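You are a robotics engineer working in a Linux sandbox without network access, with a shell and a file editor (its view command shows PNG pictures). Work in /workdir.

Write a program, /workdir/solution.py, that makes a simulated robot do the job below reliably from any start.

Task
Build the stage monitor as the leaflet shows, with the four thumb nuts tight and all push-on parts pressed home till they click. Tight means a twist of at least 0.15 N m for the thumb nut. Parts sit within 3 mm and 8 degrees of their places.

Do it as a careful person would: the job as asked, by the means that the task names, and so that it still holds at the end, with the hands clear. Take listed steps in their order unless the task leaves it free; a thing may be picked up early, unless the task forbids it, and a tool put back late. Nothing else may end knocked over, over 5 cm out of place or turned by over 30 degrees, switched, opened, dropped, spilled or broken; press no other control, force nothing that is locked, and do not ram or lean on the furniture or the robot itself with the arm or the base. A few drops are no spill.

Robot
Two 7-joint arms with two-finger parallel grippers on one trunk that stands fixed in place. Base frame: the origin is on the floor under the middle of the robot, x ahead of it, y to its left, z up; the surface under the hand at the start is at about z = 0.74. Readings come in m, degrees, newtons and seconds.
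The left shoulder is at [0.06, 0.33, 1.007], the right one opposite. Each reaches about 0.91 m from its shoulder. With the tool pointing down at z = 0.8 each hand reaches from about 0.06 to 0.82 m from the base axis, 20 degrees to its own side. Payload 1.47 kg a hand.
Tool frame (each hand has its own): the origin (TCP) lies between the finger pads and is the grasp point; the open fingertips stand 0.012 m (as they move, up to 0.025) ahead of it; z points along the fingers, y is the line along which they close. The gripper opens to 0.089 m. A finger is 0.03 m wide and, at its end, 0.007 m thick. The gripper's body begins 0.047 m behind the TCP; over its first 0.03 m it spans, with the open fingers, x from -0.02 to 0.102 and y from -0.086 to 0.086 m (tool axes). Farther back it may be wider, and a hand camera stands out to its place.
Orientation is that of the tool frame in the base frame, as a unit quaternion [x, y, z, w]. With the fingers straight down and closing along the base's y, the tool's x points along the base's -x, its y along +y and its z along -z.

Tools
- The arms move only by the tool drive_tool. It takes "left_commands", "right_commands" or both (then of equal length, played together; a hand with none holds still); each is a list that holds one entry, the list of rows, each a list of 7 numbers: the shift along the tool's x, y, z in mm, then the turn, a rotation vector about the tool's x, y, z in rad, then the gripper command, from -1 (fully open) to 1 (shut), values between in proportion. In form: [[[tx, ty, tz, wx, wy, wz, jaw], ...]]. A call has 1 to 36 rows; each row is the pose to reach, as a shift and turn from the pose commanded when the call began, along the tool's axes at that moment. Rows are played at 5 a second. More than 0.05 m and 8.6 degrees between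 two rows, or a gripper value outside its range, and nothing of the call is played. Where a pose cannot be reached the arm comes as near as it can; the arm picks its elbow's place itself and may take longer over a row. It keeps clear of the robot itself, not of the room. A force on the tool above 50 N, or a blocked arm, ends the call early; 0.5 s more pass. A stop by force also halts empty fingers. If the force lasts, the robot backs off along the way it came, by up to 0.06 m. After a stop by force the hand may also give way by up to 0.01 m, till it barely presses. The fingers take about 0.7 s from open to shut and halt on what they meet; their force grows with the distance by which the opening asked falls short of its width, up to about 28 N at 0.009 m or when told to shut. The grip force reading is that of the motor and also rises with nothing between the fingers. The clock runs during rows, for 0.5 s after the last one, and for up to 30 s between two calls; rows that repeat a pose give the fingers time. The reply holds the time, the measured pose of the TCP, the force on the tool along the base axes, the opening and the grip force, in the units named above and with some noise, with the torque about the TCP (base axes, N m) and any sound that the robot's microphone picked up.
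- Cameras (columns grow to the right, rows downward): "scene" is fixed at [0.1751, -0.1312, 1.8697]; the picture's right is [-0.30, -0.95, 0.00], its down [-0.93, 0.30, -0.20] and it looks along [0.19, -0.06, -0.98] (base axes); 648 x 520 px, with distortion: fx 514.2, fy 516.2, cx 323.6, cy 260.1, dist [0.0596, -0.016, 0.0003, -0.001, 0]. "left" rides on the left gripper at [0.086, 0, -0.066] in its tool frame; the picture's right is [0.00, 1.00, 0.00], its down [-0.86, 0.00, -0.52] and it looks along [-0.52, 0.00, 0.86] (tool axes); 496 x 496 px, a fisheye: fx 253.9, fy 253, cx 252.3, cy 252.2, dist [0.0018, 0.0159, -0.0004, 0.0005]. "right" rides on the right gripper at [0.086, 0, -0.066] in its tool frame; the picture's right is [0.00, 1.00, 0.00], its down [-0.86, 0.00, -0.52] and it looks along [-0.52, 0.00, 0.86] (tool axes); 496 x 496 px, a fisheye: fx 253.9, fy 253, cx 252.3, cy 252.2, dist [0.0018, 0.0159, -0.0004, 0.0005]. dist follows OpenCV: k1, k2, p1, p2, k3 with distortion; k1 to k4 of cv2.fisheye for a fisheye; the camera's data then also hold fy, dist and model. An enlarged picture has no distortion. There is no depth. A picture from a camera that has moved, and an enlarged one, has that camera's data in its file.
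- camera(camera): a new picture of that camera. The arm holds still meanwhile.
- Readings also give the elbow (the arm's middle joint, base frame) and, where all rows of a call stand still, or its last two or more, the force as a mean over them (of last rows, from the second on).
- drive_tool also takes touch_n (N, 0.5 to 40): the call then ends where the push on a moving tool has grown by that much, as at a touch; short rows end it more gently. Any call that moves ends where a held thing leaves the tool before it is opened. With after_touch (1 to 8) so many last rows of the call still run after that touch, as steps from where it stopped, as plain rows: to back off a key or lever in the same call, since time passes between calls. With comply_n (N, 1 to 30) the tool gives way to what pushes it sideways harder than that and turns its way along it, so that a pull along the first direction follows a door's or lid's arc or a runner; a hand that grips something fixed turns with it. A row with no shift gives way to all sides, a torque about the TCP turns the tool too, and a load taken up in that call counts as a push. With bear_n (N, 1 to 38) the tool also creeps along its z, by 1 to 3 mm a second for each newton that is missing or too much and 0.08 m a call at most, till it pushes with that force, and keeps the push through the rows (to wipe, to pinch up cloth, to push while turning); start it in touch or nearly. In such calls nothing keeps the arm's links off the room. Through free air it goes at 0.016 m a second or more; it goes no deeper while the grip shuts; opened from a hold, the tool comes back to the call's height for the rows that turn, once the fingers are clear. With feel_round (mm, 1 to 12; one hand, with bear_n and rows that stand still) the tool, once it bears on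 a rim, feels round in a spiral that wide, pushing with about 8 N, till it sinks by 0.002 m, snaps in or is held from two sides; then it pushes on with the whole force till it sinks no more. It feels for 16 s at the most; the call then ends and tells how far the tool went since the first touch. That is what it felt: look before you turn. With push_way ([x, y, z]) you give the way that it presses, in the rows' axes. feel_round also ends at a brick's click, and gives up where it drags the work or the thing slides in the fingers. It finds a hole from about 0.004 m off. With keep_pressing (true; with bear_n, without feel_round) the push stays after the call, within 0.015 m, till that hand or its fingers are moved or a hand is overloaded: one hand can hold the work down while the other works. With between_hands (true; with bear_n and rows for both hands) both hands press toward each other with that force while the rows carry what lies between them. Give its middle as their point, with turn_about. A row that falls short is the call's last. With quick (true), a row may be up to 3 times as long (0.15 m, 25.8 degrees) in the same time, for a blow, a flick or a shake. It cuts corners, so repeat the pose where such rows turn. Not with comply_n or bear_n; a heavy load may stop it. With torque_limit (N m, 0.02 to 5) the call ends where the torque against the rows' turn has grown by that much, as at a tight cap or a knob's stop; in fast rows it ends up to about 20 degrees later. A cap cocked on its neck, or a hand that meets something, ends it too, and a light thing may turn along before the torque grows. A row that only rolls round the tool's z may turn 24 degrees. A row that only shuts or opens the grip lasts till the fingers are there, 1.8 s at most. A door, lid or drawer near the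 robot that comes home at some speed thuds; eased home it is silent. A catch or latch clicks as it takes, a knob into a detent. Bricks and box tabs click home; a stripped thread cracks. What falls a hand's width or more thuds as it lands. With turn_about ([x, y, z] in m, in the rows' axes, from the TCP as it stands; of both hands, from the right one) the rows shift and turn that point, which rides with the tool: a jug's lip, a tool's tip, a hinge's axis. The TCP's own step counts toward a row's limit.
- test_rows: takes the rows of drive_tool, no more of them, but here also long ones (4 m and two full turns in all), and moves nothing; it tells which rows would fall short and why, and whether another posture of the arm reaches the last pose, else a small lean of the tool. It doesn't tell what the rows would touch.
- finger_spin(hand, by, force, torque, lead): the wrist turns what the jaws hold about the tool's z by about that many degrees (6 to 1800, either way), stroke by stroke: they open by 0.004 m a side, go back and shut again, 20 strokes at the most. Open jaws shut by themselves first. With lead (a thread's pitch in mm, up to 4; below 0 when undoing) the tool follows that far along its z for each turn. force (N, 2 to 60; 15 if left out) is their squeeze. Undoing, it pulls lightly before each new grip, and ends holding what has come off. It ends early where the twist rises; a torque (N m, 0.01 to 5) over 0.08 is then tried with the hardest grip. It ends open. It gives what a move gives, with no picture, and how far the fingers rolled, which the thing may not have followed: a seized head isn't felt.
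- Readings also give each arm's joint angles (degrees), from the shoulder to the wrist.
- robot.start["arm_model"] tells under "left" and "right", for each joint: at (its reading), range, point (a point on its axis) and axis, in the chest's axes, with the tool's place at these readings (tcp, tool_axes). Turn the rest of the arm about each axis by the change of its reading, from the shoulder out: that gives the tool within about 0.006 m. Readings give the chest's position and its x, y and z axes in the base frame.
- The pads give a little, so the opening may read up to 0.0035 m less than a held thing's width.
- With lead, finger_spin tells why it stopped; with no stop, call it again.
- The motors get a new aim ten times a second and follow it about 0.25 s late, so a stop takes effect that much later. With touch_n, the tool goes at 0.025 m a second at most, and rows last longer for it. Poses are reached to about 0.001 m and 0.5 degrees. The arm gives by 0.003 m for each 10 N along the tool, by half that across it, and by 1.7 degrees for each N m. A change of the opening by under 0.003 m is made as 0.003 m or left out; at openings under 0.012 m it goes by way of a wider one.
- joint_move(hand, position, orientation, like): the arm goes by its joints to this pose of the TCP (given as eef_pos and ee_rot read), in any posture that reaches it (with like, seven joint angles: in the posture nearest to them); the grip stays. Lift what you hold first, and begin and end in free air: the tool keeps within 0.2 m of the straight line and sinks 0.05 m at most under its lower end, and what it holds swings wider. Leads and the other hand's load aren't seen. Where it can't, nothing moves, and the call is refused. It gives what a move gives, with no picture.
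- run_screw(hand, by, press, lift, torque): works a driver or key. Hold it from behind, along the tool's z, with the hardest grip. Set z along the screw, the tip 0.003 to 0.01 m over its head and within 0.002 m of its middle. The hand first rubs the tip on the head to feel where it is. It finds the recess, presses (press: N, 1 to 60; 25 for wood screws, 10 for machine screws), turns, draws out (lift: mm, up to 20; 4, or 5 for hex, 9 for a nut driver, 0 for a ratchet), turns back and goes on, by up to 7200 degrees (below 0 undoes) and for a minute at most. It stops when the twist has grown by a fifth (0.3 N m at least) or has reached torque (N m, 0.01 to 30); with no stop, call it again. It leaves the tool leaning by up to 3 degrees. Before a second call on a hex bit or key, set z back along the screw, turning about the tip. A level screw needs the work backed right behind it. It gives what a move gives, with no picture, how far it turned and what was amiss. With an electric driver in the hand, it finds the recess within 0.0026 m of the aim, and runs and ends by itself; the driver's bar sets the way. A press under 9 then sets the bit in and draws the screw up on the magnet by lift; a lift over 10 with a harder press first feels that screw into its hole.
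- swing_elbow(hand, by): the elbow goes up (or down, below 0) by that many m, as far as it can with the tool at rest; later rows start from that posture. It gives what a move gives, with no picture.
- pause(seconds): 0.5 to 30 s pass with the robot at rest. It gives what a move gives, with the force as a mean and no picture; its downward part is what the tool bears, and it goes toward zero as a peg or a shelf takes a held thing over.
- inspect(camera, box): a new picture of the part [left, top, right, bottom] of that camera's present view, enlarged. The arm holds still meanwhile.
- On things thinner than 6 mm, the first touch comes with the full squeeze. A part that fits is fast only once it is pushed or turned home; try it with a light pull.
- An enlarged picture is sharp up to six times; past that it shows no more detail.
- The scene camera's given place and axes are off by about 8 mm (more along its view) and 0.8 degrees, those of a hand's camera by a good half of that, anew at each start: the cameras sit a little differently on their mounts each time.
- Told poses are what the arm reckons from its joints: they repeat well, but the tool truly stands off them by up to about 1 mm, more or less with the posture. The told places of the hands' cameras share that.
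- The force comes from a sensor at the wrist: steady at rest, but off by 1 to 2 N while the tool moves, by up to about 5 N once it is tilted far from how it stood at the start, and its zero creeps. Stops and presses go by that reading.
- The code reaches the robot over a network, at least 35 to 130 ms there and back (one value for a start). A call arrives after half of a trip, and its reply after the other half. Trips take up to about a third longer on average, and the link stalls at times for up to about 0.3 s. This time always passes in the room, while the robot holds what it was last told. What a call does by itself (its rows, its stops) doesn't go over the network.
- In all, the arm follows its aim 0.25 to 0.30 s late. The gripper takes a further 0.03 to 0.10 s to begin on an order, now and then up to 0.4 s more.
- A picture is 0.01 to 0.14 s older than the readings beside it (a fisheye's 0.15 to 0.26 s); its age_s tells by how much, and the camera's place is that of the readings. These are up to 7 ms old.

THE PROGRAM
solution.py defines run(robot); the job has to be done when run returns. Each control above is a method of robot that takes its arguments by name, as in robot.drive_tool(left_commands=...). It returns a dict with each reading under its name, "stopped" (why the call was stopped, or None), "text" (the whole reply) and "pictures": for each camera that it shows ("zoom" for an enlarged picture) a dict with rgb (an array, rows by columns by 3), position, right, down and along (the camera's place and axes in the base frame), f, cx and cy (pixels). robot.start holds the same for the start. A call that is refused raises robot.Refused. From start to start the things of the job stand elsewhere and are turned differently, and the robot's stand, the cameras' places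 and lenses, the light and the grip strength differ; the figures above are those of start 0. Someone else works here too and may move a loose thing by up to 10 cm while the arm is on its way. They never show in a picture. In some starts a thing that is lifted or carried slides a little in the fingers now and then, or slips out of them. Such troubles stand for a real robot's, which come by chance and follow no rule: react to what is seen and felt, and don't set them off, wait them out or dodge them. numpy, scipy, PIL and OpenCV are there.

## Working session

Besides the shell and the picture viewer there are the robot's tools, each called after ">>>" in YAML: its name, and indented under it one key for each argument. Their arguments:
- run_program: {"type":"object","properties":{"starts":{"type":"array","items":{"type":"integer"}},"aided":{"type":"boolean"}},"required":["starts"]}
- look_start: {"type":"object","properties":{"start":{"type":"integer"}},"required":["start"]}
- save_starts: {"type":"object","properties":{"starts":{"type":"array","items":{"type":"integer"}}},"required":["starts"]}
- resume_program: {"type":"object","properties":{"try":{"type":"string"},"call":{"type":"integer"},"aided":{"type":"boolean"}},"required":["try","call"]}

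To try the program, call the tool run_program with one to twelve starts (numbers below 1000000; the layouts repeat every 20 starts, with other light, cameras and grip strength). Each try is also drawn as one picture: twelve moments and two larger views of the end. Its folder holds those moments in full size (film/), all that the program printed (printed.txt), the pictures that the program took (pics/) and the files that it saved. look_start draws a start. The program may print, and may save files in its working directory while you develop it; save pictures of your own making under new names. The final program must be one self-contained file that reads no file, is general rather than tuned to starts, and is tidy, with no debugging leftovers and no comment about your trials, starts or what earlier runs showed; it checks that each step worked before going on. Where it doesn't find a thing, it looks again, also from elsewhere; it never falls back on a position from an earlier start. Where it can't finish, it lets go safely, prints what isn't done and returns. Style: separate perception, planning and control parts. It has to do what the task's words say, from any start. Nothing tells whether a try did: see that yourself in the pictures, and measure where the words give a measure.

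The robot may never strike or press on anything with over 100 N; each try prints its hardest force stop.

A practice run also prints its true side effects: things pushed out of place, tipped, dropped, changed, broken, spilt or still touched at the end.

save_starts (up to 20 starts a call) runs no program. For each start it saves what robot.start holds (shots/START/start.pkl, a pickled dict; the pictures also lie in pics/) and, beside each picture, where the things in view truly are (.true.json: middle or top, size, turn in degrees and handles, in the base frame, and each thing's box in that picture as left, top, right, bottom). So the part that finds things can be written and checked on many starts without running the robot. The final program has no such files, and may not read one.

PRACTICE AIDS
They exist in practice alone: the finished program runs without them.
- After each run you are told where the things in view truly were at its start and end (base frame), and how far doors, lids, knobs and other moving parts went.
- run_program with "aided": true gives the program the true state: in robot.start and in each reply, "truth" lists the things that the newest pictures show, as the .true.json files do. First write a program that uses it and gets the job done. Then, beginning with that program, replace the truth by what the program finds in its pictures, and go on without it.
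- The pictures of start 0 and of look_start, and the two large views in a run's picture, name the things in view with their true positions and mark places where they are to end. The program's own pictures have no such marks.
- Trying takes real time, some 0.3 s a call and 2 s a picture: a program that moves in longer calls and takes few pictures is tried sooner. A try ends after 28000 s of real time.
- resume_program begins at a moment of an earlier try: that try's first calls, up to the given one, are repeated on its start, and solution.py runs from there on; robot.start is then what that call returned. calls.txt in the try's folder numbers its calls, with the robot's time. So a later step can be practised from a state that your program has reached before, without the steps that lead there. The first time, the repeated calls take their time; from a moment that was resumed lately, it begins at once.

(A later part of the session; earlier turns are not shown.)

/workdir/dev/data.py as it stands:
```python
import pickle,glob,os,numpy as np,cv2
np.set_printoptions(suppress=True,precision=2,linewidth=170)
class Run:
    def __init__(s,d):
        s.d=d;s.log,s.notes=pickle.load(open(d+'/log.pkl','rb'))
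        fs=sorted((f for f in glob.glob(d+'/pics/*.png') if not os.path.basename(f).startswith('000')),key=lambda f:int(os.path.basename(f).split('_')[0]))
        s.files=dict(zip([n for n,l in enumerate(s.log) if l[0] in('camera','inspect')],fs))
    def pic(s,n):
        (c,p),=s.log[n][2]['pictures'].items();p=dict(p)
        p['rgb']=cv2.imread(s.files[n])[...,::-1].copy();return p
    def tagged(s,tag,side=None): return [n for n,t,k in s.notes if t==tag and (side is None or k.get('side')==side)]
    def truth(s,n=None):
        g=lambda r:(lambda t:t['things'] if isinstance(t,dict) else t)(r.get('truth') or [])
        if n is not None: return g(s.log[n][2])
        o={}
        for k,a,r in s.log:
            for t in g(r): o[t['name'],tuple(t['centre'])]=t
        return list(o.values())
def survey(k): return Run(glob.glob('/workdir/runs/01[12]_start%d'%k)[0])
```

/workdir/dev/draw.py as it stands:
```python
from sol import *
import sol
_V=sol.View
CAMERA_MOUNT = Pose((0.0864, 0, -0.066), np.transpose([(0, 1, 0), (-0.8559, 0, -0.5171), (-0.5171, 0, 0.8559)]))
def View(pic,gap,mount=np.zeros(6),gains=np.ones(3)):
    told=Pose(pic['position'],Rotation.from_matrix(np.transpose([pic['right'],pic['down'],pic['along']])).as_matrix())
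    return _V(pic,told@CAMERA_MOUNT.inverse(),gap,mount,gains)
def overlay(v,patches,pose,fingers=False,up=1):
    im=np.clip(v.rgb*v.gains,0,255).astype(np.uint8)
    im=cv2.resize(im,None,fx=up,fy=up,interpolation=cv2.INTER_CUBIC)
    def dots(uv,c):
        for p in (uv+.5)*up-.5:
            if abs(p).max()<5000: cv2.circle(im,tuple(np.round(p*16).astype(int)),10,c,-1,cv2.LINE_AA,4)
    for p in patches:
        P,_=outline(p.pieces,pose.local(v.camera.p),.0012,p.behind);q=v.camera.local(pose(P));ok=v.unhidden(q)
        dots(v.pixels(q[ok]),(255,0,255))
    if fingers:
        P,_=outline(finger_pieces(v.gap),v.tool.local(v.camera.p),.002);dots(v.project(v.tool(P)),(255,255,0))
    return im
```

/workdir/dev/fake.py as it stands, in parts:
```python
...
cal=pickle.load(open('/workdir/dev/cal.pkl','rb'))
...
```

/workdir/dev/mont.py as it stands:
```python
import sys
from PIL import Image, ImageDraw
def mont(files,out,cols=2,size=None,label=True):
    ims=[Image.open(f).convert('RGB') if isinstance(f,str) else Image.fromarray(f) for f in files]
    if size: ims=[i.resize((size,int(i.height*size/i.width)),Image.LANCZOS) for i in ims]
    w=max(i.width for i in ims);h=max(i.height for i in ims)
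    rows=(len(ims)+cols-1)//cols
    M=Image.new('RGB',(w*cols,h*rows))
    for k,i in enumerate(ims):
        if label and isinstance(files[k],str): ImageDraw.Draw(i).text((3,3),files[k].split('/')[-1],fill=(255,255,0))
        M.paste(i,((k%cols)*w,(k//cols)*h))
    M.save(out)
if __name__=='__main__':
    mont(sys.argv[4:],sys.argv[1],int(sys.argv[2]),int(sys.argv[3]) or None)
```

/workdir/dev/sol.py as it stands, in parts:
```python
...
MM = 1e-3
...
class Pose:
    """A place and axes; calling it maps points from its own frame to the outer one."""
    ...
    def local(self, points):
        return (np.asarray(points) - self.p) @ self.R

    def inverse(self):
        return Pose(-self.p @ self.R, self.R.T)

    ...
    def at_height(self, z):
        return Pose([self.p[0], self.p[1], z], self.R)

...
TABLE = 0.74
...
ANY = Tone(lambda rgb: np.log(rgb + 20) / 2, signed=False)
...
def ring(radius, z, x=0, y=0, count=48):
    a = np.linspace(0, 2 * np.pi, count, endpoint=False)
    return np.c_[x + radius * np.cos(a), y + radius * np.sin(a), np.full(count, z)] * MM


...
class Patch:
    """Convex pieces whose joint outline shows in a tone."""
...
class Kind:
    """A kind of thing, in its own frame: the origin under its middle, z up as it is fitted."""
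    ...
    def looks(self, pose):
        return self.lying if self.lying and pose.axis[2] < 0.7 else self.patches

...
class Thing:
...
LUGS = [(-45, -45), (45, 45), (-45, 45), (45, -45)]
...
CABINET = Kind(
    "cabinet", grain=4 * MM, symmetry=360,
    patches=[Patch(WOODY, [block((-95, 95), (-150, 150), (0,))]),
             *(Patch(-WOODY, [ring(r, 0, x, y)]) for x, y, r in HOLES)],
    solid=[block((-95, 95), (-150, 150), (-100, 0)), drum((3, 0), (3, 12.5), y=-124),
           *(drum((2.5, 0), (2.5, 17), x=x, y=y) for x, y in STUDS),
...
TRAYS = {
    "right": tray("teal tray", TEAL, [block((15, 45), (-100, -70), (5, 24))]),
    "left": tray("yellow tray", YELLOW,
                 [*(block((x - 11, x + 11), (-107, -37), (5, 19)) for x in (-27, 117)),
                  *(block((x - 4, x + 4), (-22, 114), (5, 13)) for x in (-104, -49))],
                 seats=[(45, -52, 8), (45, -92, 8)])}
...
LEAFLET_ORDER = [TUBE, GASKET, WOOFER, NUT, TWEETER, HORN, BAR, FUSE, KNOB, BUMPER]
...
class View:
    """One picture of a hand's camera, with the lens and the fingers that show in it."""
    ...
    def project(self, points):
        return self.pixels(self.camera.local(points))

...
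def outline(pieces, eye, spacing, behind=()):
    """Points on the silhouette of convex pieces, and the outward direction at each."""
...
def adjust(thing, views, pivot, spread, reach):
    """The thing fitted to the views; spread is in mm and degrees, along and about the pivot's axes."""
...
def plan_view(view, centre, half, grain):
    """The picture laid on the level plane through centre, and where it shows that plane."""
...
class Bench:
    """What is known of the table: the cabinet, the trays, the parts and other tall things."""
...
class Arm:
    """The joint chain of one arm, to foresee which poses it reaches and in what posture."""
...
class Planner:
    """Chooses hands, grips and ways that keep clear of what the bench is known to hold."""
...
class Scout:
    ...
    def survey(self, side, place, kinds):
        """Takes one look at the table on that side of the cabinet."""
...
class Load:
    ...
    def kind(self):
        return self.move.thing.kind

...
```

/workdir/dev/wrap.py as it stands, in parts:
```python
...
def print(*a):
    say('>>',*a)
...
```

```bash
cd /workdir && cut -c1-190 runs/015_start3/log.txt | grep -v " pause " | head -150
```

```text
1 2 l joint p [299.9, 230.2, 1049.9] h-180 t0 F [0, 0, 0] gap 88.8   
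2 8 r joint p [484.2, -256.3, 1100.2] h-180 t8 F [0, 0, 0] gap 88.8   
5 17 r drive p [484.1, -256.5, 1100.3] h-180 t8 F [0, 0, 0] gap 0.0   
6 19 r joint p [504.1, -209.8, 1049.0] h-180 t0 F [0, 0, 0] gap 0.0   
# board [[[0.848, -0.55], [0.456, 0.03]]]
11 26 r joint p [483.5, -260.2, 980.3] h-90 t0 F [0, 0, 0] gap 0.0   
16 30 r joint p [463.6, -159.8, 1050.2] h0 t0 F [0, 0, 0] gap 0.0   
21 33 r joint p [483.7, -160.3, 979.8] h90 t0 F [0, 0, 0] gap 0.0   
26 40 r joint p [498.1, -246.1, 1000.0] h-135 t0 F [0, 0, 0] gap 0.0   
# calib [0.6 5.2 -7.0] [-0.23 0.19 0.39] [490.0 -204.4 840.0] 0.03 [1.00 0.95 0.99 0.94 1.00 0.98 0.98 0.98 1.00 0.96]
31 43 r joint p [509.9, -536.1, 1049.9] h180 t0 F [0, 0, 0] gap 0.0   
# search [0.49 -0.53 0.74] missing ['woofer', 'gasket', 'guard bar'] weak []
49 51 r joint p [299.3, -634.1, 1049.8] h-180 t0 F [0, 0, 0] gap 0.0   
50 53 l drive p [300.1, 229.8, 1050.1] h-180 t0 F [0, 0, 0] gap 0.0   
51 56 l joint p [492.3, -180.8, 1050.3] h-180 t8 F [0, 0, 0] gap 0.0   
56 61 l joint p [468.4, -224.0, 970.7] h-91 t16 F [-1, 0, 0] gap 0.0   
61 64 l joint p [450.6, -132.5, 1046.1] h0 t8 F [0, 0, 0] gap 0.0   
66 68 l joint p [490.2, -154.1, 980.1] h90 t0 F [0, 0, 0] gap 0.0   
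71 74 l joint p [478.1, -205.2, 992.7] h-135 t16 F [-1, 0, 0] gap 0.0   
# calib [-0.3 -0.7 5.8] [-0.50 -0.36 0.61] [490.3 -204.8 840.0] 0.13 [1.00 0.95 1.00 0.98 1.00 1.00 1.00 1.00 1.00 0.94]
76 78 l joint p [510.9, 125.8, 1049.9] h180 t0 F [0, -1, 0] gap 0.0   
# search [0.49 0.13 0.74] missing [] weak []
# ==== port tube (-62, -82, -48.5) call 83
# PICK r [588 -599 774] t0 c0.1(g0.0 p0.0 u0.0) gap52 h-105/-30 t0/0 lift0.3
84 89 l joint p [299.5, 225.3, 1050.3] h-180 t0 F [0, 0, 0] gap 0.0   
85 90 r drive p [299.9, -634.2, 1049.8] h-180 t0 F [0, 0, 0] gap 51.7   
86 92 r joint p [588.6, -598.5, 941.5] h-105 t1 F [0, 1, 0] gap 51.7   
# sight port tube [89] s0.66 [-0.5 0.4 0.0] [-0.1 -0.1 -0.1] at [587.3 -598.8 774.1] t0
90 96 r drive p [587.0, -599.9, 839.0] h-105 t0 F [0, 0, 0] gap 51.7   
# sight port tube [89, 93] s0.68 [0.0 -0.2 0.2] [-0.3 -0.1 -0.1] at [587.3 -599.0 774.3] t0
94 99 r drive p [586.9, -598.4, 817.5] h-105 t0 F [0, 0, 0] gap 51.7 {'touch_n': 5}  
#    feel 5 short -0.2 side [-0.5 0.5] 
95 101 r drive p [586.9, -598.4, 817.5] h-105 t0 F [0, 0, 0] gap 40.5   
96 106 r drive p [429.4, -286.4, 918.8] h-30 t1 F [0, 0, 0] gap 40.5   
# sight_cabinet cabinet [98] s0.90 [-0.2 0.0 -0.0] [0.0 0.0 -0.1] at [490.2 -205.0 798.5] t0
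# sight_load port tube [99] s0.50 [0.4 0.2 0.1] [0.3 0.8 0.0] at [430.0 -287.0 875.6] t1
100 108 r drive p [428.1, -286.3, 915.0] h-29 t1 F [0, 0, 0] gap 40.5   
101 109 r drive p [428.1, -286.5, 916.0] h-30 t1 F [0, 0, 0] gap 40.5   
102 110 r drive p [428.2, -286.2, 915.5] h-30 t2 F [0, 0, 0] gap 40.5   
103 111 r drive p [428.0, -286.2, 915.4] h-29 t1 F [0, 0, 0] gap 40.5   
104 117 r drive p [427.9, -286.5, 864.5] h-30 t2 F [-1, 0, 1] gap 40.5 {'touch_n': 5}  
#    feel 5 short 0.2 side [-0.2 -0.1] 
105 118 r drive p [428.0, -286.4, 864.5] h-30 t2 F [0, 0, 0] gap 51.9   
106 119 r drive p [427.9, -286.7, 894.4] h-30 t2 F [0, 0, 0] gap 51.9   
107 121 r drive p [427.9, -286.6, 894.4] h-30 t2 F [0, 0, 0] gap 28.0   
108 123 r drive p [428.3, -287.1, 890.6] h0 t0 F [0, 0, 0] gap 28.0   
109 126 r drive p [428.2, -287.0, 874.9] h0 t0 F [0, 0, 0] gap 28.0 {'touch_n': 4} TOUCH 
#    feel 4 short 4.1 side [-0.0 -0.0] T
110 129 r drive p [428.9, -286.5, 875.0] h-0 t0 F [0, 0, 1] gap 28.0 {'touch_n': 20} TOUCH 
#    feel 20 short 18.2 side [0.7 0.5] T
111 130 r drive p [427.0, -287.1, 878.9] h0 t0 F [0, 0, 0] gap 28.0   
112 132 r drive p [428.6, -286.7, 874.9] h0 t0 F [0, 0, 0] gap 28.0 {'touch_n': 4} TOUCH 
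#    feel 4 short 4.1 side [0.4 0.3] T
# press port tube clicks 0 high 0.1
113 134 r drive p [428.6, -286.9, 944.7] h-0 t0 F [0, 0, 0] gap 28.0   
# inspect port tube [116] s0.72 [0.2 -0.0 -0.1] [0.0 -0.0 -0.2] at [428.4 -287.0 820.6] t0
# ==== port tube (62, -82, -48.5) call 116
# PICK r [603 -528 764] t83 c0.9(g0.2 p0.0 u0.3) gap52 h70/-90 t5/78 lift7.5
117 137 r drive p [428.5, -286.9, 944.6] h-0 t0 F [0, 0, 0] gap 51.9   
118 140 r joint p [592.7, -556.1, 943.8] h70 t6 F [0, 0, 0] gap 51.9   
# sight port tube [121] s0.94 [-0.4 -0.2 -0.0] [1.5 2.2 -0.1] at [602.7 -528.4 763.7] t84
122 144 r drive p [592.7, -557.3, 823.0] h70 t6 F [0, 0, 0] gap 51.9   
# sight port tube [121, 125] s0.93 [-0.0 -0.2 -0.2] [-0.3 -0.2 -0.1] at [602.7 -528.6 763.5] t84
126 148 r drive p [592.7, -556.2, 784.2] h70 t6 F [0, 0, 0] gap 51.9 {'touch_n': 5}  
#    feel 5 short -0.6 side [0.2 0.5] 
127 149 r drive p [592.5, -556.7, 784.4] h70 t5 F [0, 0, 0] gap 41.2   
128 156 r drive p [553.3, -304.3, 907.7] h-87 t79 F [1, 0, 0] gap 41.2   
# sight_cabinet cabinet [130] s0.03 [0.0 0.0 -0.1] [0.0 0.0 0.0] at [490.2 -204.9 798.4] t0
# sight_load port tube [131] s0.97 [0.2 0.1 -0.1] [0.0 1.1 -0.2] at [552.8 -287.2 875.8] t1
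132 158 r drive p [553.4, -304.4, 904.3] h-89 t79 F [1, 0, 0] gap 40.7   
133 159 r drive p [553.2, -305.2, 903.4] h-91 t80 F [1, 0, 0] gap 40.7   
134 160 r drive p [552.3, -303.7, 904.6] h-88 t80 F [1, 0, 0] gap 40.7   
135 161 r drive p [552.8, -305.1, 903.2] h-90 t79 F [1, 0, 0] gap 40.7   
136 166 r drive p [553.6, -304.6, 860.1] h-91 t80 F [1, 0, 0] gap 40.7 {'touch_n': 5}  
#    feel 5 short 0.1 side [0.6 -0.1] 
137 168 r drive p [553.6, -304.6, 860.1] h-91 t80 F [1, 0, 0] gap 51.9   
138 169 r drive p [553.5, -304.7, 890.7] h-91 t80 F [1, 0, 0] gap 51.9   
139 171 r drive p [553.5, -303.9, 1013.3] h-91 t80 F [1, 0, 0] gap 51.9   
140 175 r joint p [552.6, -286.5, 945.1] h90 t0 F [0, 0, 0] gap 51.9   
141 176 r drive p [552.6, -286.6, 945.1] h90 t0 F [0, 0, 0] gap 28.0   
142 178 r drive p [551.4, -287.5, 890.0] h90 t0 F [0, 0, 0] gap 28.0   
143 181 r drive p [552.8, -287.0, 874.9] h90 t0 F [0, 0, 1] gap 28.0 {'touch_n': 4} TOUCH 
#    feel 4 short 4.2 side [0.6 -0.0] T
144 184 r drive p [553.6, -287.3, 874.8] h90 t0 F [0, -1, 2] gap 27.6 {'touch_n': 20} TOUCH 
#    feel 20 short 18.1 side [1.4 -0.3] T
145 185 r drive p [550.8, -285.9, 878.9] h90 t0 F [0, 0, 0] gap 27.6   
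146 187 r drive p [552.1, -287.3, 874.9] h90 t0 F [0, 0, 1] gap 27.6 {'touch_n': 4} TOUCH 
#    feel 4 short 4.2 side [-0.1 -0.3] T
# press port tube clicks 0 high 0.2
147 189 r drive p [552.1, -286.9, 944.8] h90 t0 F [0, 0, 0] gap 27.6   
# inspect port tube [150] s0.72 [0.3 0.1 -0.2] [0.0 0.0 -0.3] at [552.5 -286.8 820.5] t0
# ==== gasket (0, 62, 0) call 150
# PICK l [410 151 757] t0 c0.9(g0.0 p0.3 u0.2) gap21 h-4/90 t0/0 lift1.9
151 195 r joint p [299.5, -635.1, 1050.0] h180 t0 F [0, 0, 0] gap 27.6   
152 196 l drive p [299.9, 225.2, 1050.3] h-180 t0 F [0, 0, 0] gap 20.9   
153 200 l joint p [413.3, 202.5, 944.8] h-3 t0 F [0, 0, 1] gap 20.9   
# sight gasket [156] s0.94 [0.6 0.8 0.2] [-0.1 0.1 0.0] at [410.4 152.1 757.2] t0
157 204 l drive p [411.9, 203.6, 796.6] h-4 t0 F [0, 0, 0] gap 20.9   
# sight gasket [156, 160] s0.64 [0.1 0.1 -0.6] [-0.1 0.4 0.1] at [410.5 152.2 756.6] t1
161 208 l drive p [413.8, 203.7, 778.8] h-3 t0 F [0, 0, 0] gap 20.9 {'touch_n': 5}  
#    feel 5 short 0.3 side [0.2 0.2] 
162 209 l drive p [413.8, 203.6, 778.8] h-3 t0 F [0, -1, 0] gap 9.7   
163 215 l drive p [437.9, -142.5, 888.1] h90 t1 F [0, 0, 0] gap 9.2   
# sight_cabinet cabinet [165] s0.47 [0.1 0.3 -0.1] [0.0 0.0 0.2] at [490.6 -204.6 798.4] t0
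# sight_load gasket [166] s0.83 [0.2 0.2 -0.0] [0.2 0.6 -1.0] at [489.9 -142.1 865.6] t1
167 218 l drive p [439.0, -143.0, 884.9] h90 t0 F [0, 0, 0] gap 9.2   
168 218 l drive p [437.8, -142.3, 885.2] h89 t0 F [0, 0, 0] gap 9.2   
169 220 l drive p [437.9, -142.7, 884.0] h89 t0 F [0, -1, 1] gap 9.2   
170 220 l drive p [438.8, -143.2, 884.8] h90 t0 F [0, 0, 0] gap 9.2   
171 222 l drive p [438.5, -142.9, 880.8] h90 t0 F [0, 0, 0] gap 9.2 {'touch_n': 5} TOUCH 
#    feel 5 short 14.3 side [0.2 -0.2] T
172 223 l drive p [438.4, -142.7, 888.3] h89 t0 F [0, 0, 0] gap 9.2   
173 225 l drive p [437.8, -142.6, 886.9] h89 t0 F [0, 0, 0] gap 9.2   
# sight_cabinet cabinet [175] s0.48 [-0.2 -0.3 -0.4] [0.0 0.0 0.0] at [490.4 -205.0 798.1] t0
# sight_load gasket [176] s0.88 [-0.4 -0.1 0.0] [0.0 -0.6 -0.2] at [490.0 -142.7 864.8] t1
177 227 l drive p [438.5, -143.3, 884.6] h89 t1 F [0, 0, 0] gap 9.2   
178 228 l drive p [437.5, -142.7, 884.4] h89 t1 F [0, 0, 0] gap 9.2   
179 229 l drive p [438.6, -143.1, 884.3] h89 t1 F [0, 0, 0] gap 9.2   
180 230 l drive p [438.5, -143.2, 884.4] h89 t1 F [0, 0, 0] gap 9.2   
181 233 l drive p [438.0, -142.9, 866.2] h89 t1 F [0, 0, 0] gap 9.2 {'touch_n': 5}  
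#    feel 5 short -0.1 side [-0.2 0.0] 
182 234 l drive p [438.0, -142.9, 866.2] h89 t1 F [0, 0, 0] gap 21.6   
183 236 l drive p [437.7, -142.5, 945.3] h89 t1 F [0, 0, 0] gap 21.6   
# inspect gasket [186] s0.86 [0.1 0.0 0.7] [-0.2 -0.1 0.1] at [490.3 -142.9 842.7] t0
# ==== woofer (0, 62, -41) call 186
# PICK l [560 142 783] t0 c2.5(g2.1 p0.0 u0.0) gap32 h101/-165 t25/25 lift0.6
187 239 l drive p [437.7, -142.5, 945.1] h89 t1 F [0, 0, 0] gap 32.3   
188 241 l joint p [558.5, 150.7, 949.2] h101 t25 F [0, 0, 0] gap 32.3   
# sight woofer [191] s0.99 [0.7 0.9 -0.1] [0.1 0.2 0.0] at [561.2 143.2 783.0] t0
192 244 l drive p [559.1, 150.9, 854.3] h102 t25 F [0, 0, 0] gap 32.3   
# sight woofer [191, 195] s0.93 [0.1 -0.5 -1.0] [-0.2 0.1 -0.1] at [561.2 142.7 782.0] t0
196 249 l drive p [560.1, 150.7, 820.0] h101 t25 F [0, 0, 0] gap 32.3 {'touch_n': 5}  
#    feel 5 short -0.1 side [0.6 0.1] 
197 250 l drive p [559.7, 150.6, 820.1] h101 t25 F [-2, -1, 0] gap 21.1   
198 258 l drive p [516.8, -15.4, 926.8] h-51 t4 F [0, 0, -4] gap 21.1   
199 262 l drive p [482.2, -144.5, 919.9] h-165 t25 F [0, 0, -4] gap 21.1   
# sight_cabinet cabinet [201] s0.51 [0.3 -0.1 -0.2] [0.0 0.0 -0.0] at [490.6 -205.1 798.3] t0
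# sight_load woofer [202] s0.75 [0.8 -0.2 0.3] [0.2 0.1 -0.1] at [489.4 -142.9 881.2] t0
203 264 l drive p [483.4, -145.1, 918.7] h-165 t26 F [0, 0, -4] gap 21.1   
204 270 l drive p [482.5, -144.6, 875.2] h-165 t26 F [0, 0, -4] gap 21.1 {'touch_n': 5}  
#    feel 5 short 0.1 side [-0.7 0.3] 
205 271 l drive p [483.0, -145.2, 875.6] h-165 t26 F [0, 0, 0] gap 32.1   
206 273 l drive p [482.9, -144.9, 948.9] h-165 t26 F [0, 0, 0] gap 32.1   
# inspect woofer [209] s0.87 [-0.2 0.1 0.3] [0.0 0.0 0.2] at [490.2 -143.0 836.1] t0
# ==== thumb nut (-45, 17, 8.5) call 209
# PICK r [431 -485 751] t0 c0.4(g0.0 p0.0 u0.3) gap31 h45/45 t0/0 lift0.0
210 277 l joint p [299.8, 224.6, 1050.0] h180 t0 F [0, 0, 0] gap 32.1   
211 278 r drive p [299.6, -634.8, 1049.9] h-180 t0 F [0, 0, 0] gap 30.4   
212 283 r joint p [430.7, -484.7, 944.9] h45 t0 F [0, 0, 0] gap 30.4   
# sight thumb nut [215] s0.98 [-0.7 -0.7 0.1] [0.0 -0.0 0.2] at [430.0 -485.7 750.9] t0
```

```bash
cd /workdir && tail -22 runs/015_start3/log.txt | cut -c1-250; echo; tail -12 runs/015_start5/log.txt | cut -c1-250
```

```text
289 365 r drive p [444.2, -187.9, 882.7] h105 t0 F [0, 0, 0] gap 20.9 {'touch_n': 5} TOUCH 
#    feel 5 short 7.8 side [-0.4 -0.6] T
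290 366 r drive p [444.2, -187.9, 882.7] h105 t0 F [0, 0, 0] gap 30.8   
291 367 r drive p [445.1, -186.9, 882.7] h105 t0 F [0, 0, 0] gap 30.8   
292 368 r drive p [445.4, -188.4, 881.7] h105 t0 F [0, 0, 0] gap 30.8   
293 369 r drive p [444.4, -187.9, 882.6] h105 t0 F [0, 0, 0] gap 30.8   
294 370 r drive p [445.9, -187.3, 882.6] h105 t0 F [0, 0, 0] gap 30.8   
295 430 r finge p [444.9, -187.9, 880.2] h-135 t0 F [0, 0, 0] gap 31.6 {'by': 1800, 'force': 15, 'torque': 0.22, 'lead': 0.8}  ['fingers rolled: 1140.0', 'strokes: 7']
296 516 r finge p [444.4, -188.3, 877.1] h-38 t0 F [0, 0, 0] gap 31.2 {'by': 1800, 'force': 15, 'torque': 0.22, 'lead': 0.8} the twist at the wrist rose to the torque asked for ['fingers rolled: 1017.0', 'strokes: 9', 'stopped: the twist at the wrist
297 518 r drive p [444.8, -188.2, 944.4] h-38 t0 F [0, 0, 0] gap 31.2   
298 519 r pause p [444.8, -188.2, 944.3] h-38 t0 F [0, 0, 0] gap 31.2 {'seconds': 0.5}  
# inspect thumb nut [300] s0.93 [-1.0 -0.1 0.1] [-0.0 -0.0 -0.1] at [444.0 -187.9 854.2] t0
# ==== thumb nut (45, 107, 8.5) call 300
# >> thumb nut: no hand can get a grip on it
# >> thumb nut: no hand can get a grip on it
# >> thumb nut: no hand can get a grip on it
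# >> thumb nut: no hand can get a grip on it
# >> thumb nut: no hand can get a grip on it
# >> thumb nut: no hand can get a grip on it
# >> thumb nut: no hand can get a grip on it
# >> Stopped: the thumb nut could not be fitted
# wall 1148 sim 519 calls 300

172 231 r pause p [299.9, -685.0, 1050.2] h-180 t0 F [0, 0, 0] gap 28.1 {'seconds': 0.5}  
# inspect gasket [174] s0.84 [0.5 -0.4 0.8] [-0.1 0.1 0.0] at [490.8 -192.7 843.0] t0
# ==== woofer (0, 62, -41) call 174
# >> woofer: no hand can get a grip on it
# >> woofer: no hand can get a grip on it
# >> woofer: no hand can get a grip on it
# >> woofer: no hand can get a grip on it
# >> woofer: no hand can get a grip on it
# >> woofer: no hand can get a grip on it
# >> woofer: no hand can get a grip on it
# >> Stopped: the woofer could not be fitted
# wall 487 sim 231 calls 174
```

```bash
cd /workdir && cut -c1-150 runs/015_start3/log.txt | grep -v " pause " | sed -n '151,225p' | grep -v "drive.*gap 20.9   $"; cd dev; python3 - <<'EOF'
from data import *
from sol import *
for d in('015_start3','015_start5'):
  r=Run('../runs/'+d);prev={}
  rows=[]
  for n,(k,kw,rep) in enumerate(r.log):
    if 'left_eef_pos' not in rep: continue
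    cur={s:(Pose(rep[s+'_eef_pos'],Rotation.from_quat(rep[s+'_ee_rot']).as_matrix()),np.array(rep[s+'_joint angles'])) for s in('left','right')}
    if k=='drive_tool' and not rep['stopped']:
        s='left' if 'left_commands' in kw else 'right';row=np.array(kw[s+'_commands'][0][-1]);P=prev[s][0]
        act=P.inverse()@cur[s][0]
        if 0<np.linalg.norm(row[:3])<4 and d[-1]=='3' and n<240: print(n,row[:3],np.degrees(row[3:6]),'->',act.p*1e3,Rotation.from_matrix(act.R).as_rotvec(degrees=True),cur[s][1]-prev[s][1])
    prev=cur
EOF
```

```text
216 287 r drive p [430.4, -485.6, 792.9] h45 t0 F [0, 0, 0] gap 30.4   
# sight thumb nut [215, 219] s0.98 [0.2 0.1 1.1] [-0.0 -0.0 0.0] at [430.2 -485.6 752.0] t0
220 290 r drive p [429.9, -485.7, 774.8] h46 t0 F [0, 0, 0] gap 30.4 {'touch_n': 5}  
#    feel 5 short 0.2 side [-0.3 -0.1] 
222 295 r drive p [445.8, -188.4, 890.3] h45 t0 F [0, 0, 0] gap 20.4   
# sight_cabinet cabinet [224] s0.62 [-0.5 0.6 -0.3] [0.0 0.0 -0.1] at [490.1 -204.5 798.2] t0
# sight_load thumb nut [225] s0.91 [-0.3 0.1 -0.1] [0.0 0.2 -0.0] at [446.0 -188.7 867.9] t0
226 297 r drive p [445.4, -187.2, 888.4] h46 t0 F [0, 0, 0] gap 20.4   
227 298 r drive p [445.4, -187.2, 888.5] h46 t0 F [0, 0, 0] gap 20.4   
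228 299 r drive p [444.8, -187.9, 888.6] h46 t1 F [0, 0, 0] gap 20.4   
229 300 r drive p [445.7, -187.4, 887.5] h46 t0 F [0, 0, 0] gap 20.4   
230 302 r drive p [445.0, -187.0, 885.7] h46 t0 F [0, 0, 0] gap 20.4 {'touch_n': 5} TOUCH 
#    feel 5 short 10.9 side [-0.2 0.4] T
231 302 r drive p [445.2, -187.6, 891.3] h46 t1 F [0, 0, 0] gap 20.4   
232 305 r drive p [445.5, -187.6, 890.8] h46 t0 F [0, 0, 0] gap 20.4   
# sight_cabinet cabinet [234] s0.62 [0.2 -0.1 -0.3] [0.0 0.0 -0.0] at [490.3 -204.7 798.2] t0
# sight_load thumb nut [235] s0.94 [-0.1 0.1 -0.0] [0.1 0.0 -0.0] at [445.7 -187.9 868.4] t0
236 307 r drive p [444.7, -187.2, 888.7] h46 t0 F [0, 0, 0] gap 20.4   
237 308 r drive p [445.7, -187.5, 887.7] h45 t1 F [0, 0, 0] gap 20.4   
238 309 r drive p [445.3, -187.5, 888.9] h46 t0 F [0, 0, 0] gap 20.4   
239 310 r drive p [445.2, -187.5, 887.9] h46 t0 F [0, 0, 0] gap 20.4   
240 312 r drive p [445.6, -187.3, 884.9] h46 t0 F [0, 0, 0] gap 20.4 {'touch_n': 5} TOUCH 
#    feel 5 short 10.1 side [0.2 0.1] T
241 313 r drive p [445.5, -187.4, 891.6] h46 t0 F [0, 0, 0] gap 20.4   
242 315 r drive p [445.2, -187.5, 890.9] h46 t1 F [0, 0, 0] gap 20.4   
# sight_cabinet cabinet [244] s0.61 [-0.1 -0.0 -0.3] [0.0 0.0 0.0] at [490.2 -204.7 798.2] t0
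# sight_load thumb nut [245] s0.94 [-0.2 0.1 -0.1] [-0.0 -0.2 0.0] at [444.9 -188.2 868.5] t1
246 318 r drive p [445.6, -187.1, 888.7] h45 t0 F [0, 0, 0] gap 20.4   
247 319 r drive p [445.4, -187.2, 887.5] h46 t0 F [0, 0, 0] gap 20.4   
248 320 r drive p [445.1, -188.2, 888.9] h46 t0 F [0, 0, 0] gap 20.4   
249 320 r drive p [444.6, -186.7, 887.6] h46 t0 F [0, 0, 0] gap 20.4   
250 322 r drive p [445.3, -187.0, 884.6] h46 t0 F [0, 0, 0] gap 20.4 {'touch_n': 5} TOUCH 
#    feel 5 short 9.9 side [0.0 0.3] T
251 323 r drive p [445.0, -187.2, 891.6] h46 t0 F [0, 0, 0] gap 20.4   
# >> thumb nut: it does not go into its seat
252 327 r drive p [429.9, -484.0, 784.2] h45 t0 F [0, 0, 0] gap 20.4   
253 328 r drive p [429.4, -483.8, 775.1] h45 t0 F [0, 0, 0] gap 20.4 {'touch_n': 4} TOUCH 
#    feel 4 short 6.9 side [-0.5 0.2] T
254 330 r drive p [430.3, -484.3, 775.0] h45 t0 F [0, 0, 0] gap 31.2   
255 332 r drive p [429.8, -484.1, 944.7] h45 t0 F [0, 0, 0] gap 31.2   
256 337 r joint p [449.4, -484.2, 1022.8] h180 t0 F [0, 0, 0] gap 31.2   
# search [0.43 -0.48 0.74] missing [] weak []
# PICK r [430 -484 751] t0 c0.4(g0.0 p0.0 u0.3) gap31 h30/105 t0/0 lift0.0
270 341 r drive p [449.4, -484.3, 1022.7] h-180 t0 F [0, 0, 0] gap 31.2   
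271 346 r joint p [430.4, -483.8, 944.9] h30 t0 F [0, 0, 0] gap 31.2   
# sight thumb nut [274] s0.99 [-0.6 -0.5 0.1] [0.0 -0.0 0.2] at [429.5 -484.2 750.9] t0
275 350 r drive p [429.1, -483.6, 793.5] h30 t0 F [0, 0, 0] gap 31.2   
# sight thumb nut [274, 278] s0.98 [0.2 0.1 1.4] [-0.0 -0.0 0.0] at [429.8 -484.1 752.3] t0
279 353 r drive p [429.9, -483.9, 775.0] h30 t0 F [0, 0, 0] gap 31.2 {'touch_n': 5}  
#    feel 5 short 0.0 side [0.1 0.2] 
# sight_cabinet cabinet [283] s0.74 [-0.1 -0.1 -0.3] [0.0 0.0 -0.0] at [490.1 -204.8 798.2] t0
# sight_load thumb nut [284] s0.94 [-0.4 0.2 -0.1] [0.0 0.2 -0.0] at [444.5 -188.3 868.7] t0
289 365 r drive p [444.2, -187.9, 882.7] h105 t0 F [0, 0, 0] gap 20.9 {'touch_n': 5} TOUCH 
#    feel 5 short 7.8 side [-0.4 -0.6] T
290 366 r drive p [444.2, -187.9, 882.7] h105 t0 F [0, 0, 0] gap 30.8   
291 367 r drive p [445.1, -186.9, 882.7] h105 t0 F [0, 0, 0] gap 30.8   
292 368 r drive p [445.4, -188.4, 881.7] h105 t0 F [0, 0, 0] gap 30.8   
293 369 r drive p [444.4, -187.9, 882.6] h105 t0 F [0, 0, 0] gap 30.8   
294 370 r drive p [445.9, -187.3, 882.6] h105 t0 F [0, 0, 0] gap 30.8   
295 430 r finge p [444.9, -187.9, 880.2] h-135 t0 F [0, 0, 0] gap 31.6 {'by': 1800, 'force': 15, 'torque': 0.22, 'lead': 0.8}  ['fingers rolled: 1140.
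296 516 r finge p [444.4, -188.3, 877.1] h-38 t0 F [0, 0, 0] gap 31.2 {'by': 1800, 'force': 15, 'torque': 0.22, 'lead': 0.8} the twist at the wrist ro
297 518 r drive p [444.8, -188.2, 944.4] h-38 t0 F [0, 0, 0] gap 31.2   
# inspect thumb nut [300] s0.93 [-1.0 -0.1 0.1] [-0.0 -0.0 -0.1] at [444.0 -187.9 854.2] t0
# ==== thumb nut (45, 107, 8.5) call 300
# >> thumb nut: no hand can get a grip on it
# >> thumb nut: no hand can get a grip on it
# >> thumb nut: no hand can get a grip on it
# >> thumb nut: no hand can get a grip on it
100 [-1.14  0.61  3.41] [-0.32 -0.57 -0.21] -> [-1.12  0.54  3.92] [-0.45 -0.35 -0.58] [ 0.   0.6  0.2  0.  -0.3  0.1 -0.2]
101 [-0.02  0.07 -0.51] [ 0.14 -0.22  0.37] -> [ 0.08  0.19 -1.  ] [ 0.48 -0.01  0.58] [ 0.  -0.3 -0.3  0.2  0.5 -0.1  0. ]
102 [-0.1  -0.11  0.49] [-0.34 -0.21 -0.21] -> [-0.05 -0.31  0.5 ] [-0.48 -0.46  0.  ] [ 0.   0.6  0.2 -0.6 -0.3  0.7  0.3]
103 [-0.05  0.2  -0.01] [ 0.14  0.26 -0.21] -> [-0.17  0.1   0.11] [-0.    0.48 -0.58] [ 0.1 -0.4  0.1  0.4 -0.2 -0.6 -0.2]
108 [0.56 0.11 3.63] [  0.12   1.74 -30.01] -> [0.7  0.2  3.78] [  0.4    1.9  -30.13] [  3.6  -0.8  -3.4   2.   -1.   -2.9 -29.1]
132 [3.73 0.31 0.59] [-0.06 -0.61  0.47] -> [ 3.44 -0.09  0.64] [-0.04 -0.11  0.45] [-0.1  0.6  0.  -0.3  0.   0.   0.1]
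133 [ 0.29  0.4  -0.06] [-0.01 -0.5   0.02] -> [ 1.03  0.23 -0.61] [-0.02 -0.81  0.21] [-0.2  0.5  0.1 -0.2  0.2  0.6  0. ]
134 [-0.73  0.18  0.56] [ 0.    0.31 -0.2 ] -> [-1.43  0.85  1.31] [ 0.04  0.24 -0.45] [ 0.1 -0.5  0.   0.5  0.  -0.4 -0.4]
135 [ 0.71 -0.67 -0.74] [-0.04  0.08  0.26] -> [ 1.62 -0.45 -1.15] [0.09 0.57 0.25] [ 0.1  0.1 -0.1 -0.2 -0.3 -0.1  0.3]
167 [-0.1   0.44  3.35] [-0.19 -0.49  0.34] -> [-0.42  1.11  3.09] [ 0.16 -0.32  0.  ] [-0.3  0.2  0.1  0.3  0.4 -0.7 -0.3]
168 [ 0.32 -0.67  0.26] [-0.35 -0.16  0.34] -> [ 0.7  -1.2  -0.29] [-0.41 -0.24  0.49] [ 0.1 -0.6  0.   1.  -0.3 -0.9 -0.3]
169 [-0.37  0.53  0.55] [ 0.05  0.08 -0.14] -> [-0.4  0.1  1.2] [0. 0. 0.] [ 0.   0.1  0.   0.   0.  -0.1  0. ]
170 [ 0.03  0.43 -0.65] [ 0.05  0.08 -0.14] -> [-0.49  0.91 -0.8 ] [-0.    0.   -0.49] [ 0.   0.1 -0.1 -0.4  0.1  0.2  0.4]
173 [ 0.02 -0.07  0.65] [ 0.05  0.08 -0.14] -> [ 0.1 -0.6  1.4] [0.08 0.08 0.  ] [0.  0.2 0.  0.  0.  0.  0. ]
177 [-0.5   0.1   2.74] [-0.05  0.65  0.03] -> [-0.9   0.41  2.5 ] [0.17 0.81 0.  ] [ 0.3  1.  -0.2 -1.2 -0.4  1.   0.3]
178 [ 0.39 -0.31  0.25] [-0.22 -0.16  0.02] -> [ 0.59 -1.01  0.21] [-0.49 -0.16 -0.  ] [ 0.2 -0.6 -0.1  1.  -0.2 -0.9  0.3]
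179 [-0.19  0.7   0.04] [ 0.27 -0.    0.03] -> [-0.39  1.1   0.1 ] [0.49 0.16 0.  ] [-0.2  0.6  0.1 -1.   0.3  0.9 -0.3]
180 [ 0.2  -0.41 -0.06] [-0.22 -0.16  0.02] -> [-0.1 -0.1 -0.1] [-0.33 -0.16 -0.  ] [ 0.1 -0.4 -0.1  0.7 -0.2 -0.8  0.2]
203 [-0.11 -0.68  1.63] [-0.47 -0.15 -0.1 ] -> [-0.27 -0.87  1.56] [-0.49 -0.29 -0.25] [ 0.5  0.7 -0.3 -0.8 -0.3  0.8  0.4]
226 [ 0.26 -1.32  2.27] [ 0.37 -0.25 -0.41] -> [ 0.57 -1.28  2.19] [ 0.56 -0.14 -0.47] [ 0.1  0.5  0.  -0.2  0.2  0.1 -0.5]
227 [-0.31 -0.04  0.08] [-0.18 -0.11  0.06] -> [-0.  -0.  -0.1] [0. 0. 0.] [0. 0. 0. 0. 0. 0. 0.]
228 [-0.31 -0.04  0.18] [-0.18 -0.11  0.06] -> [-0.92  0.06 -0.1 ] [-0.63 -0.27  0.  ] [ 0.1 -0.1  0.2  0.1 -0.9  0.   0.7]
229 [ 0.61 -0.1   0.27] [0.45 0.16 0.06] -> [0.99 0.29 1.09] [ 0.63  0.27 -0.  ] [-0.1  0.2 -0.3  0.   0.8 -0.2 -0.7]
232 [ 0.11 -0.18 -0.02] [-0.1  0.3  0.1] -> [0.21 0.22 0.5 ] [-0.33  0.48  0.05] [ 0.1 -0.3 -0.1  0.5  0.2 -0.8 -0.2]
236 [-0.02 -0.33  2.83] [ 0.17 -0.19  0.08] -> [-0.34 -0.93  2.4 ] [ 0.45 -0.18 -0.  ] [ 0.   0.4 -0.1  0.1  0.3 -0.1 -0.2]
237 [0.32 0.6  0.43] [-0.28 -0.01  0.08] -> [0.49 0.93 0.99] [-0.63 -0.27  0.47] [ 0.   0.2  0.3 -0.1 -1.1 -0.2  1.4]
238 [-0.17 -0.32 -0.57] [ 0.35  0.26 -0.38] -> [-0.29 -0.28 -1.2 ] [ 0.63  0.27 -0.47] [ 0.  -0.1 -0.3  0.   1.   0.2 -1.5]
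239 [ 0.12 -0.04  0.63] [-0.28 -0.01  0.08] -> [-0.07 -0.07  1.  ] [-0.6   0.24  0.  ] [ 0.1 -0.2  0.1  0.4 -0.3 -0.6  0.4]
```

```bash
cd /workdir/dev; python3 - <<'EOF'
from data import *
r=Run('../runs/015_start3');print(r.files[8]);r5=Run('../runs/015_start5')
cv2.imwrite('/tmp/a.png',np.hstack([r.pic(8)['rgb'],r5.pic(8)['rgb']])[...,::-1])
EOF
```

```text
../runs/015_start3/pics/010_right.png
```

View /tmp/a.png

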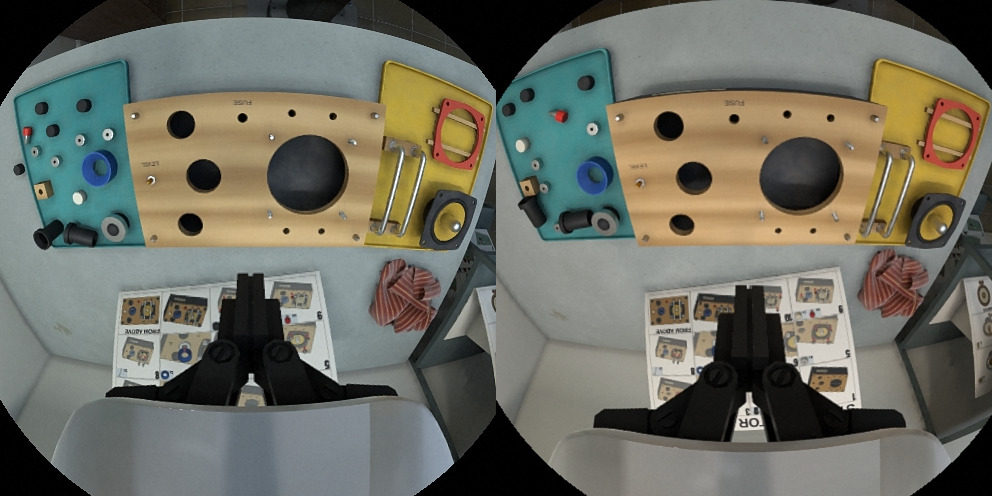

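```bash
cd /workdir/dev; cat > rv.py <<'EOF'
from data import *
from sol import *
import sol
from mont import mont
KINDS={k.name:k for k in [*LEAFLET_ORDER,*TRAYS.values(),CABINET]}
class RV(Run):
    def __init__(s,d):
        super().__init__(d if '/' in d else '/workdir/runs/'+d);s.vn={n:k for n,t,k in s.notes if t=='view'};s.adj=[(n,k) for n,t,k in s.notes if t=='adjust']
    def view(s,n,mount=None,gains=None):
        k=s.vn[n];return View(s.pic(n),Pose(*k['tool']),k['gap'],k['mount'] if mount is None else mount,k['gains'] if gains is None else gains)
    def state(s,n):
        st=[k for m,t,k in s.notes if t=='state' and m<=n][-1];return st
    def bench(s,n):
        st=s.state(n);b=Bench();b.cabinet=Pose(*st['cab']);b.clutter=st['clutter'];b.built=[(KINDS[n],p) for n,p in st['built']]
        for n,p,R,su in st['things']:
            t=Thing(KINDS[n],Pose(p,R),su)
            if 'tray' in n: b.trays[t.kind]=t
            else: b.loose.append(t)
        return b
    def planner(s,b): return Planner({h:Arm(s.log[0][2],h) for h in('left','right')},b)
def ov(v,things,up=1):
    im=np.uint8(np.clip(v.rgb*v.gains,0,255))[...,::-1];im=cv2.resize(im,None,fx=up,fy=up)
    for t,c in things:
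        for p in t.kind.looks(t.pose):
            P,_=outline(p.pieces,t.pose.local(v.camera.p),1.2e-3,p.behind)
            for u in (v.project(t.pose(P))+.5)*up-.5: cv2.circle(im,tuple(np.int32(np.clip(u,-9e3,9e3)*8)),6,c,-1,shift=3)
    return im
def showadj(r,n,who=None,up=1):
    out=[]
    for m,k in r.adj:
        if m==n and (who is None or who==k['who']):
            K=KINDS[k['kind']];out.append(ov(r.view(k['views'][-1]),[(Thing(K,Pose(*k['a'])),(0,0,255)),(Thing(K,Pose(*k['b'])),(0,255,0))],up))
    return out
def grid(ims,cols,path='/tmp/a.png',size=None):
    if size: ims=[cv2.resize(i,(size,size),interpolation=cv2.INTER_AREA) for i in ims]
    ims=list(ims)+[ims[0]*0]*(-len(ims)%cols);cv2.imwrite(path,np.vstack([np.hstack(ims[i:i+cols]) for i in range(0,len(ims),cols)]))
EOF
python3 - <<'EOF'
from rv import *
r=RV('015_start3')
ims=showadj(r,131)+showadj(r,225,'sight_load')
b=r.bench(100);v=r.view(8,gains=r.state(100)['hands']['right'][1])
rgb,shown=plan_view(v,b.cabinet.at_height(TABLE).p,.5,.004)
level = rgb.min(-1)
grey = shown & (level > 0.8 * rgb.max(-1))
busy = cv2.morphologyEx(np.log(level + 20), cv2.MORPH_GRADIENT, np.ones((3, 3))) > 0.15
paper = grey & (level > 0.85 * np.median(level[grey]))
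im=np.uint8(np.clip(rgb,0,255))[...,::-1].copy();im[paper&busy]=(0,0,255);im[~shown]//=3
ims.append(cv2.resize(im,(496,496)))
grid(ims,2)
# lug spacing
for d in('015_start3','015_start5'):
  r=RV(d)
  for n,k in r.adj:
    if k['kind'] in('gasket','woofer') and k['who'] in('sight','inspect'):
        v=r.view(k['views'][-1]);P=Pose(*k['b']);z=5 if k['kind']=='gasket' else 50;o=[]
        for x,y in LUGS:
            K=Kind('h',[Patch(ANY,[ring(3.3,z,x,y)])],[ring(3.3,z,x,y)])
            t=adjust(Thing(K,P),[v],P,(2,2,0,0,0,0),.0015);o.append(P.local(t.pose.p)[:2]*1e3*np.sign([x,y]) if t.support>.6 else [np.nan]*2)
        print(k['kind'],k['who'],np.nanmean(o).round(2),np.ravel(o))
EOF
```

```text
gasket sight -0.1 [ 0.24 -0.37 -0.22  0.11  0.05  0.08 -0.3  -0.38]
gasket sight -0.04 [-0.08  0.1    nan   nan   nan   nan -0.16 -0.  ]
gasket inspect 0.05 [ 0.01  0.15  0.45 -0.18 -0.05 -0.32  0.09  0.28]
woofer sight -0.22 [-0.35 -0.27 -0.09 -0.25 -0.33 -0.12 -0.05 -0.3 ]
woofer sight -0.05 [  nan   nan  0.23 -0.16 -0.05 -0.05  0.26 -0.55]
woofer inspect -0.13 [-0.02 -0.23   nan   nan -0.03 -0.15 -0.26 -0.11]
gasket sight -0.1 [-0.33 -0.24  0.06 -0.   -0.29  0.05  0.12 -0.18]
gasket sight -0.11 [-0.06 -0.21 -0.07 -0.03 -0.15 -0.11   nan   nan]
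gasket inspect 0.15 [ 0.31  0.22 -0.06  0.01  0.5  -0.08 -0.24  0.51]
```

View /tmp/a.png

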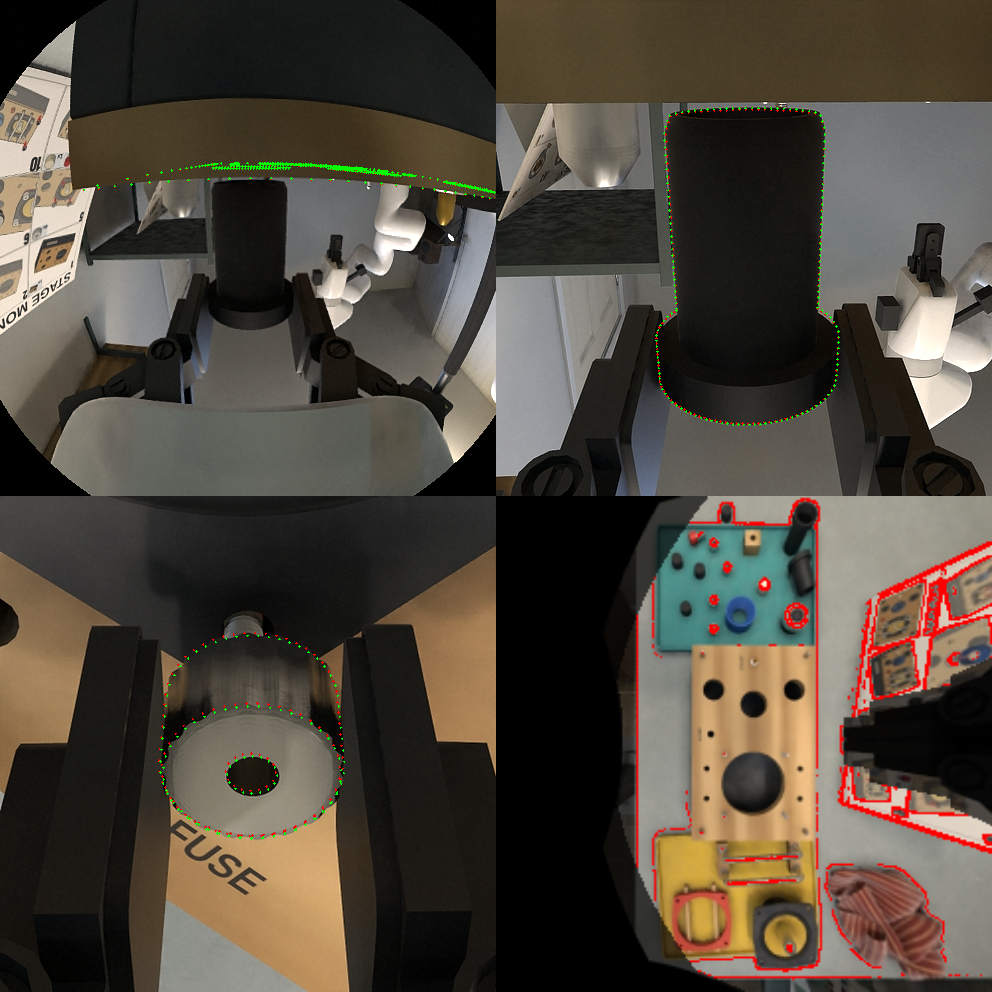

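```bash
cd /workdir/dev; cat > t_board.py <<'EOF'
from fake import *
from rv import grid
def fb(views,cabinet):
    grain=4*MM;centre=cabinet.at_height(TABLE).p+(0.3,0,0);marks=0
    for view in views:
        rgb,shown=plan_view(view,centre,0.3,grain)
        level=rgb.min(-1);grey=shown&(level>0.8*rgb.max(-1))
        if grey.sum()<500: continue
        busy=cv2.morphologyEx(np.log(level+20),cv2.MORPH_GRADIENT,np.ones((3,3)))>0.15
        table=cv2.morphologyEx(level,cv2.MORPH_OPEN,np.ones((9,9)))
        marks=marks|(grey&busy&(level>0.85*np.median(level[grey]))&(level>1.25*table))
    marks[:,:len(marks)//2-40]=0
    mask=cv2.morphologyEx(np.uint8(marks),cv2.MORPH_CLOSE,np.ones((15,15)),borderValue=0)
    mask=cv2.morphologyEx(mask,cv2.MORPH_OPEN,np.ones((13,13)))
    return marks,mask
ims=[]
for k in range(20):
    r=survey(k);m,p,R,g=cal[k]['right'];cab=Pose(p,R)
    V=[View(r.pic(n),.0889,m,g) for n in r.tagged('calib','right')[:5]]
    marks,mask=fb(V,cab)
    rgb,sh=plan_view(V[3],cab.at_height(TABLE).p+(.3,0,0),.3,.004)
    im=np.uint8(np.clip(rgb,0,255))[...,::-1].copy();im[marks>0]=(0,0,255)
    im=cv2.resize(im,None,fx=1.5,fy=1.5);c,_=cv2.findContours(cv2.resize(mask,None,fx=1.5,fy=1.5),cv2.RETR_EXTERNAL,cv2.CHAIN_APPROX_SIMPLE);cv2.drawContours(im,c,-1,(0,255,0))
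    ims.append(im)
grid(ims,5)
EOF
python3 t_board.py
```

```text
(no output)
```

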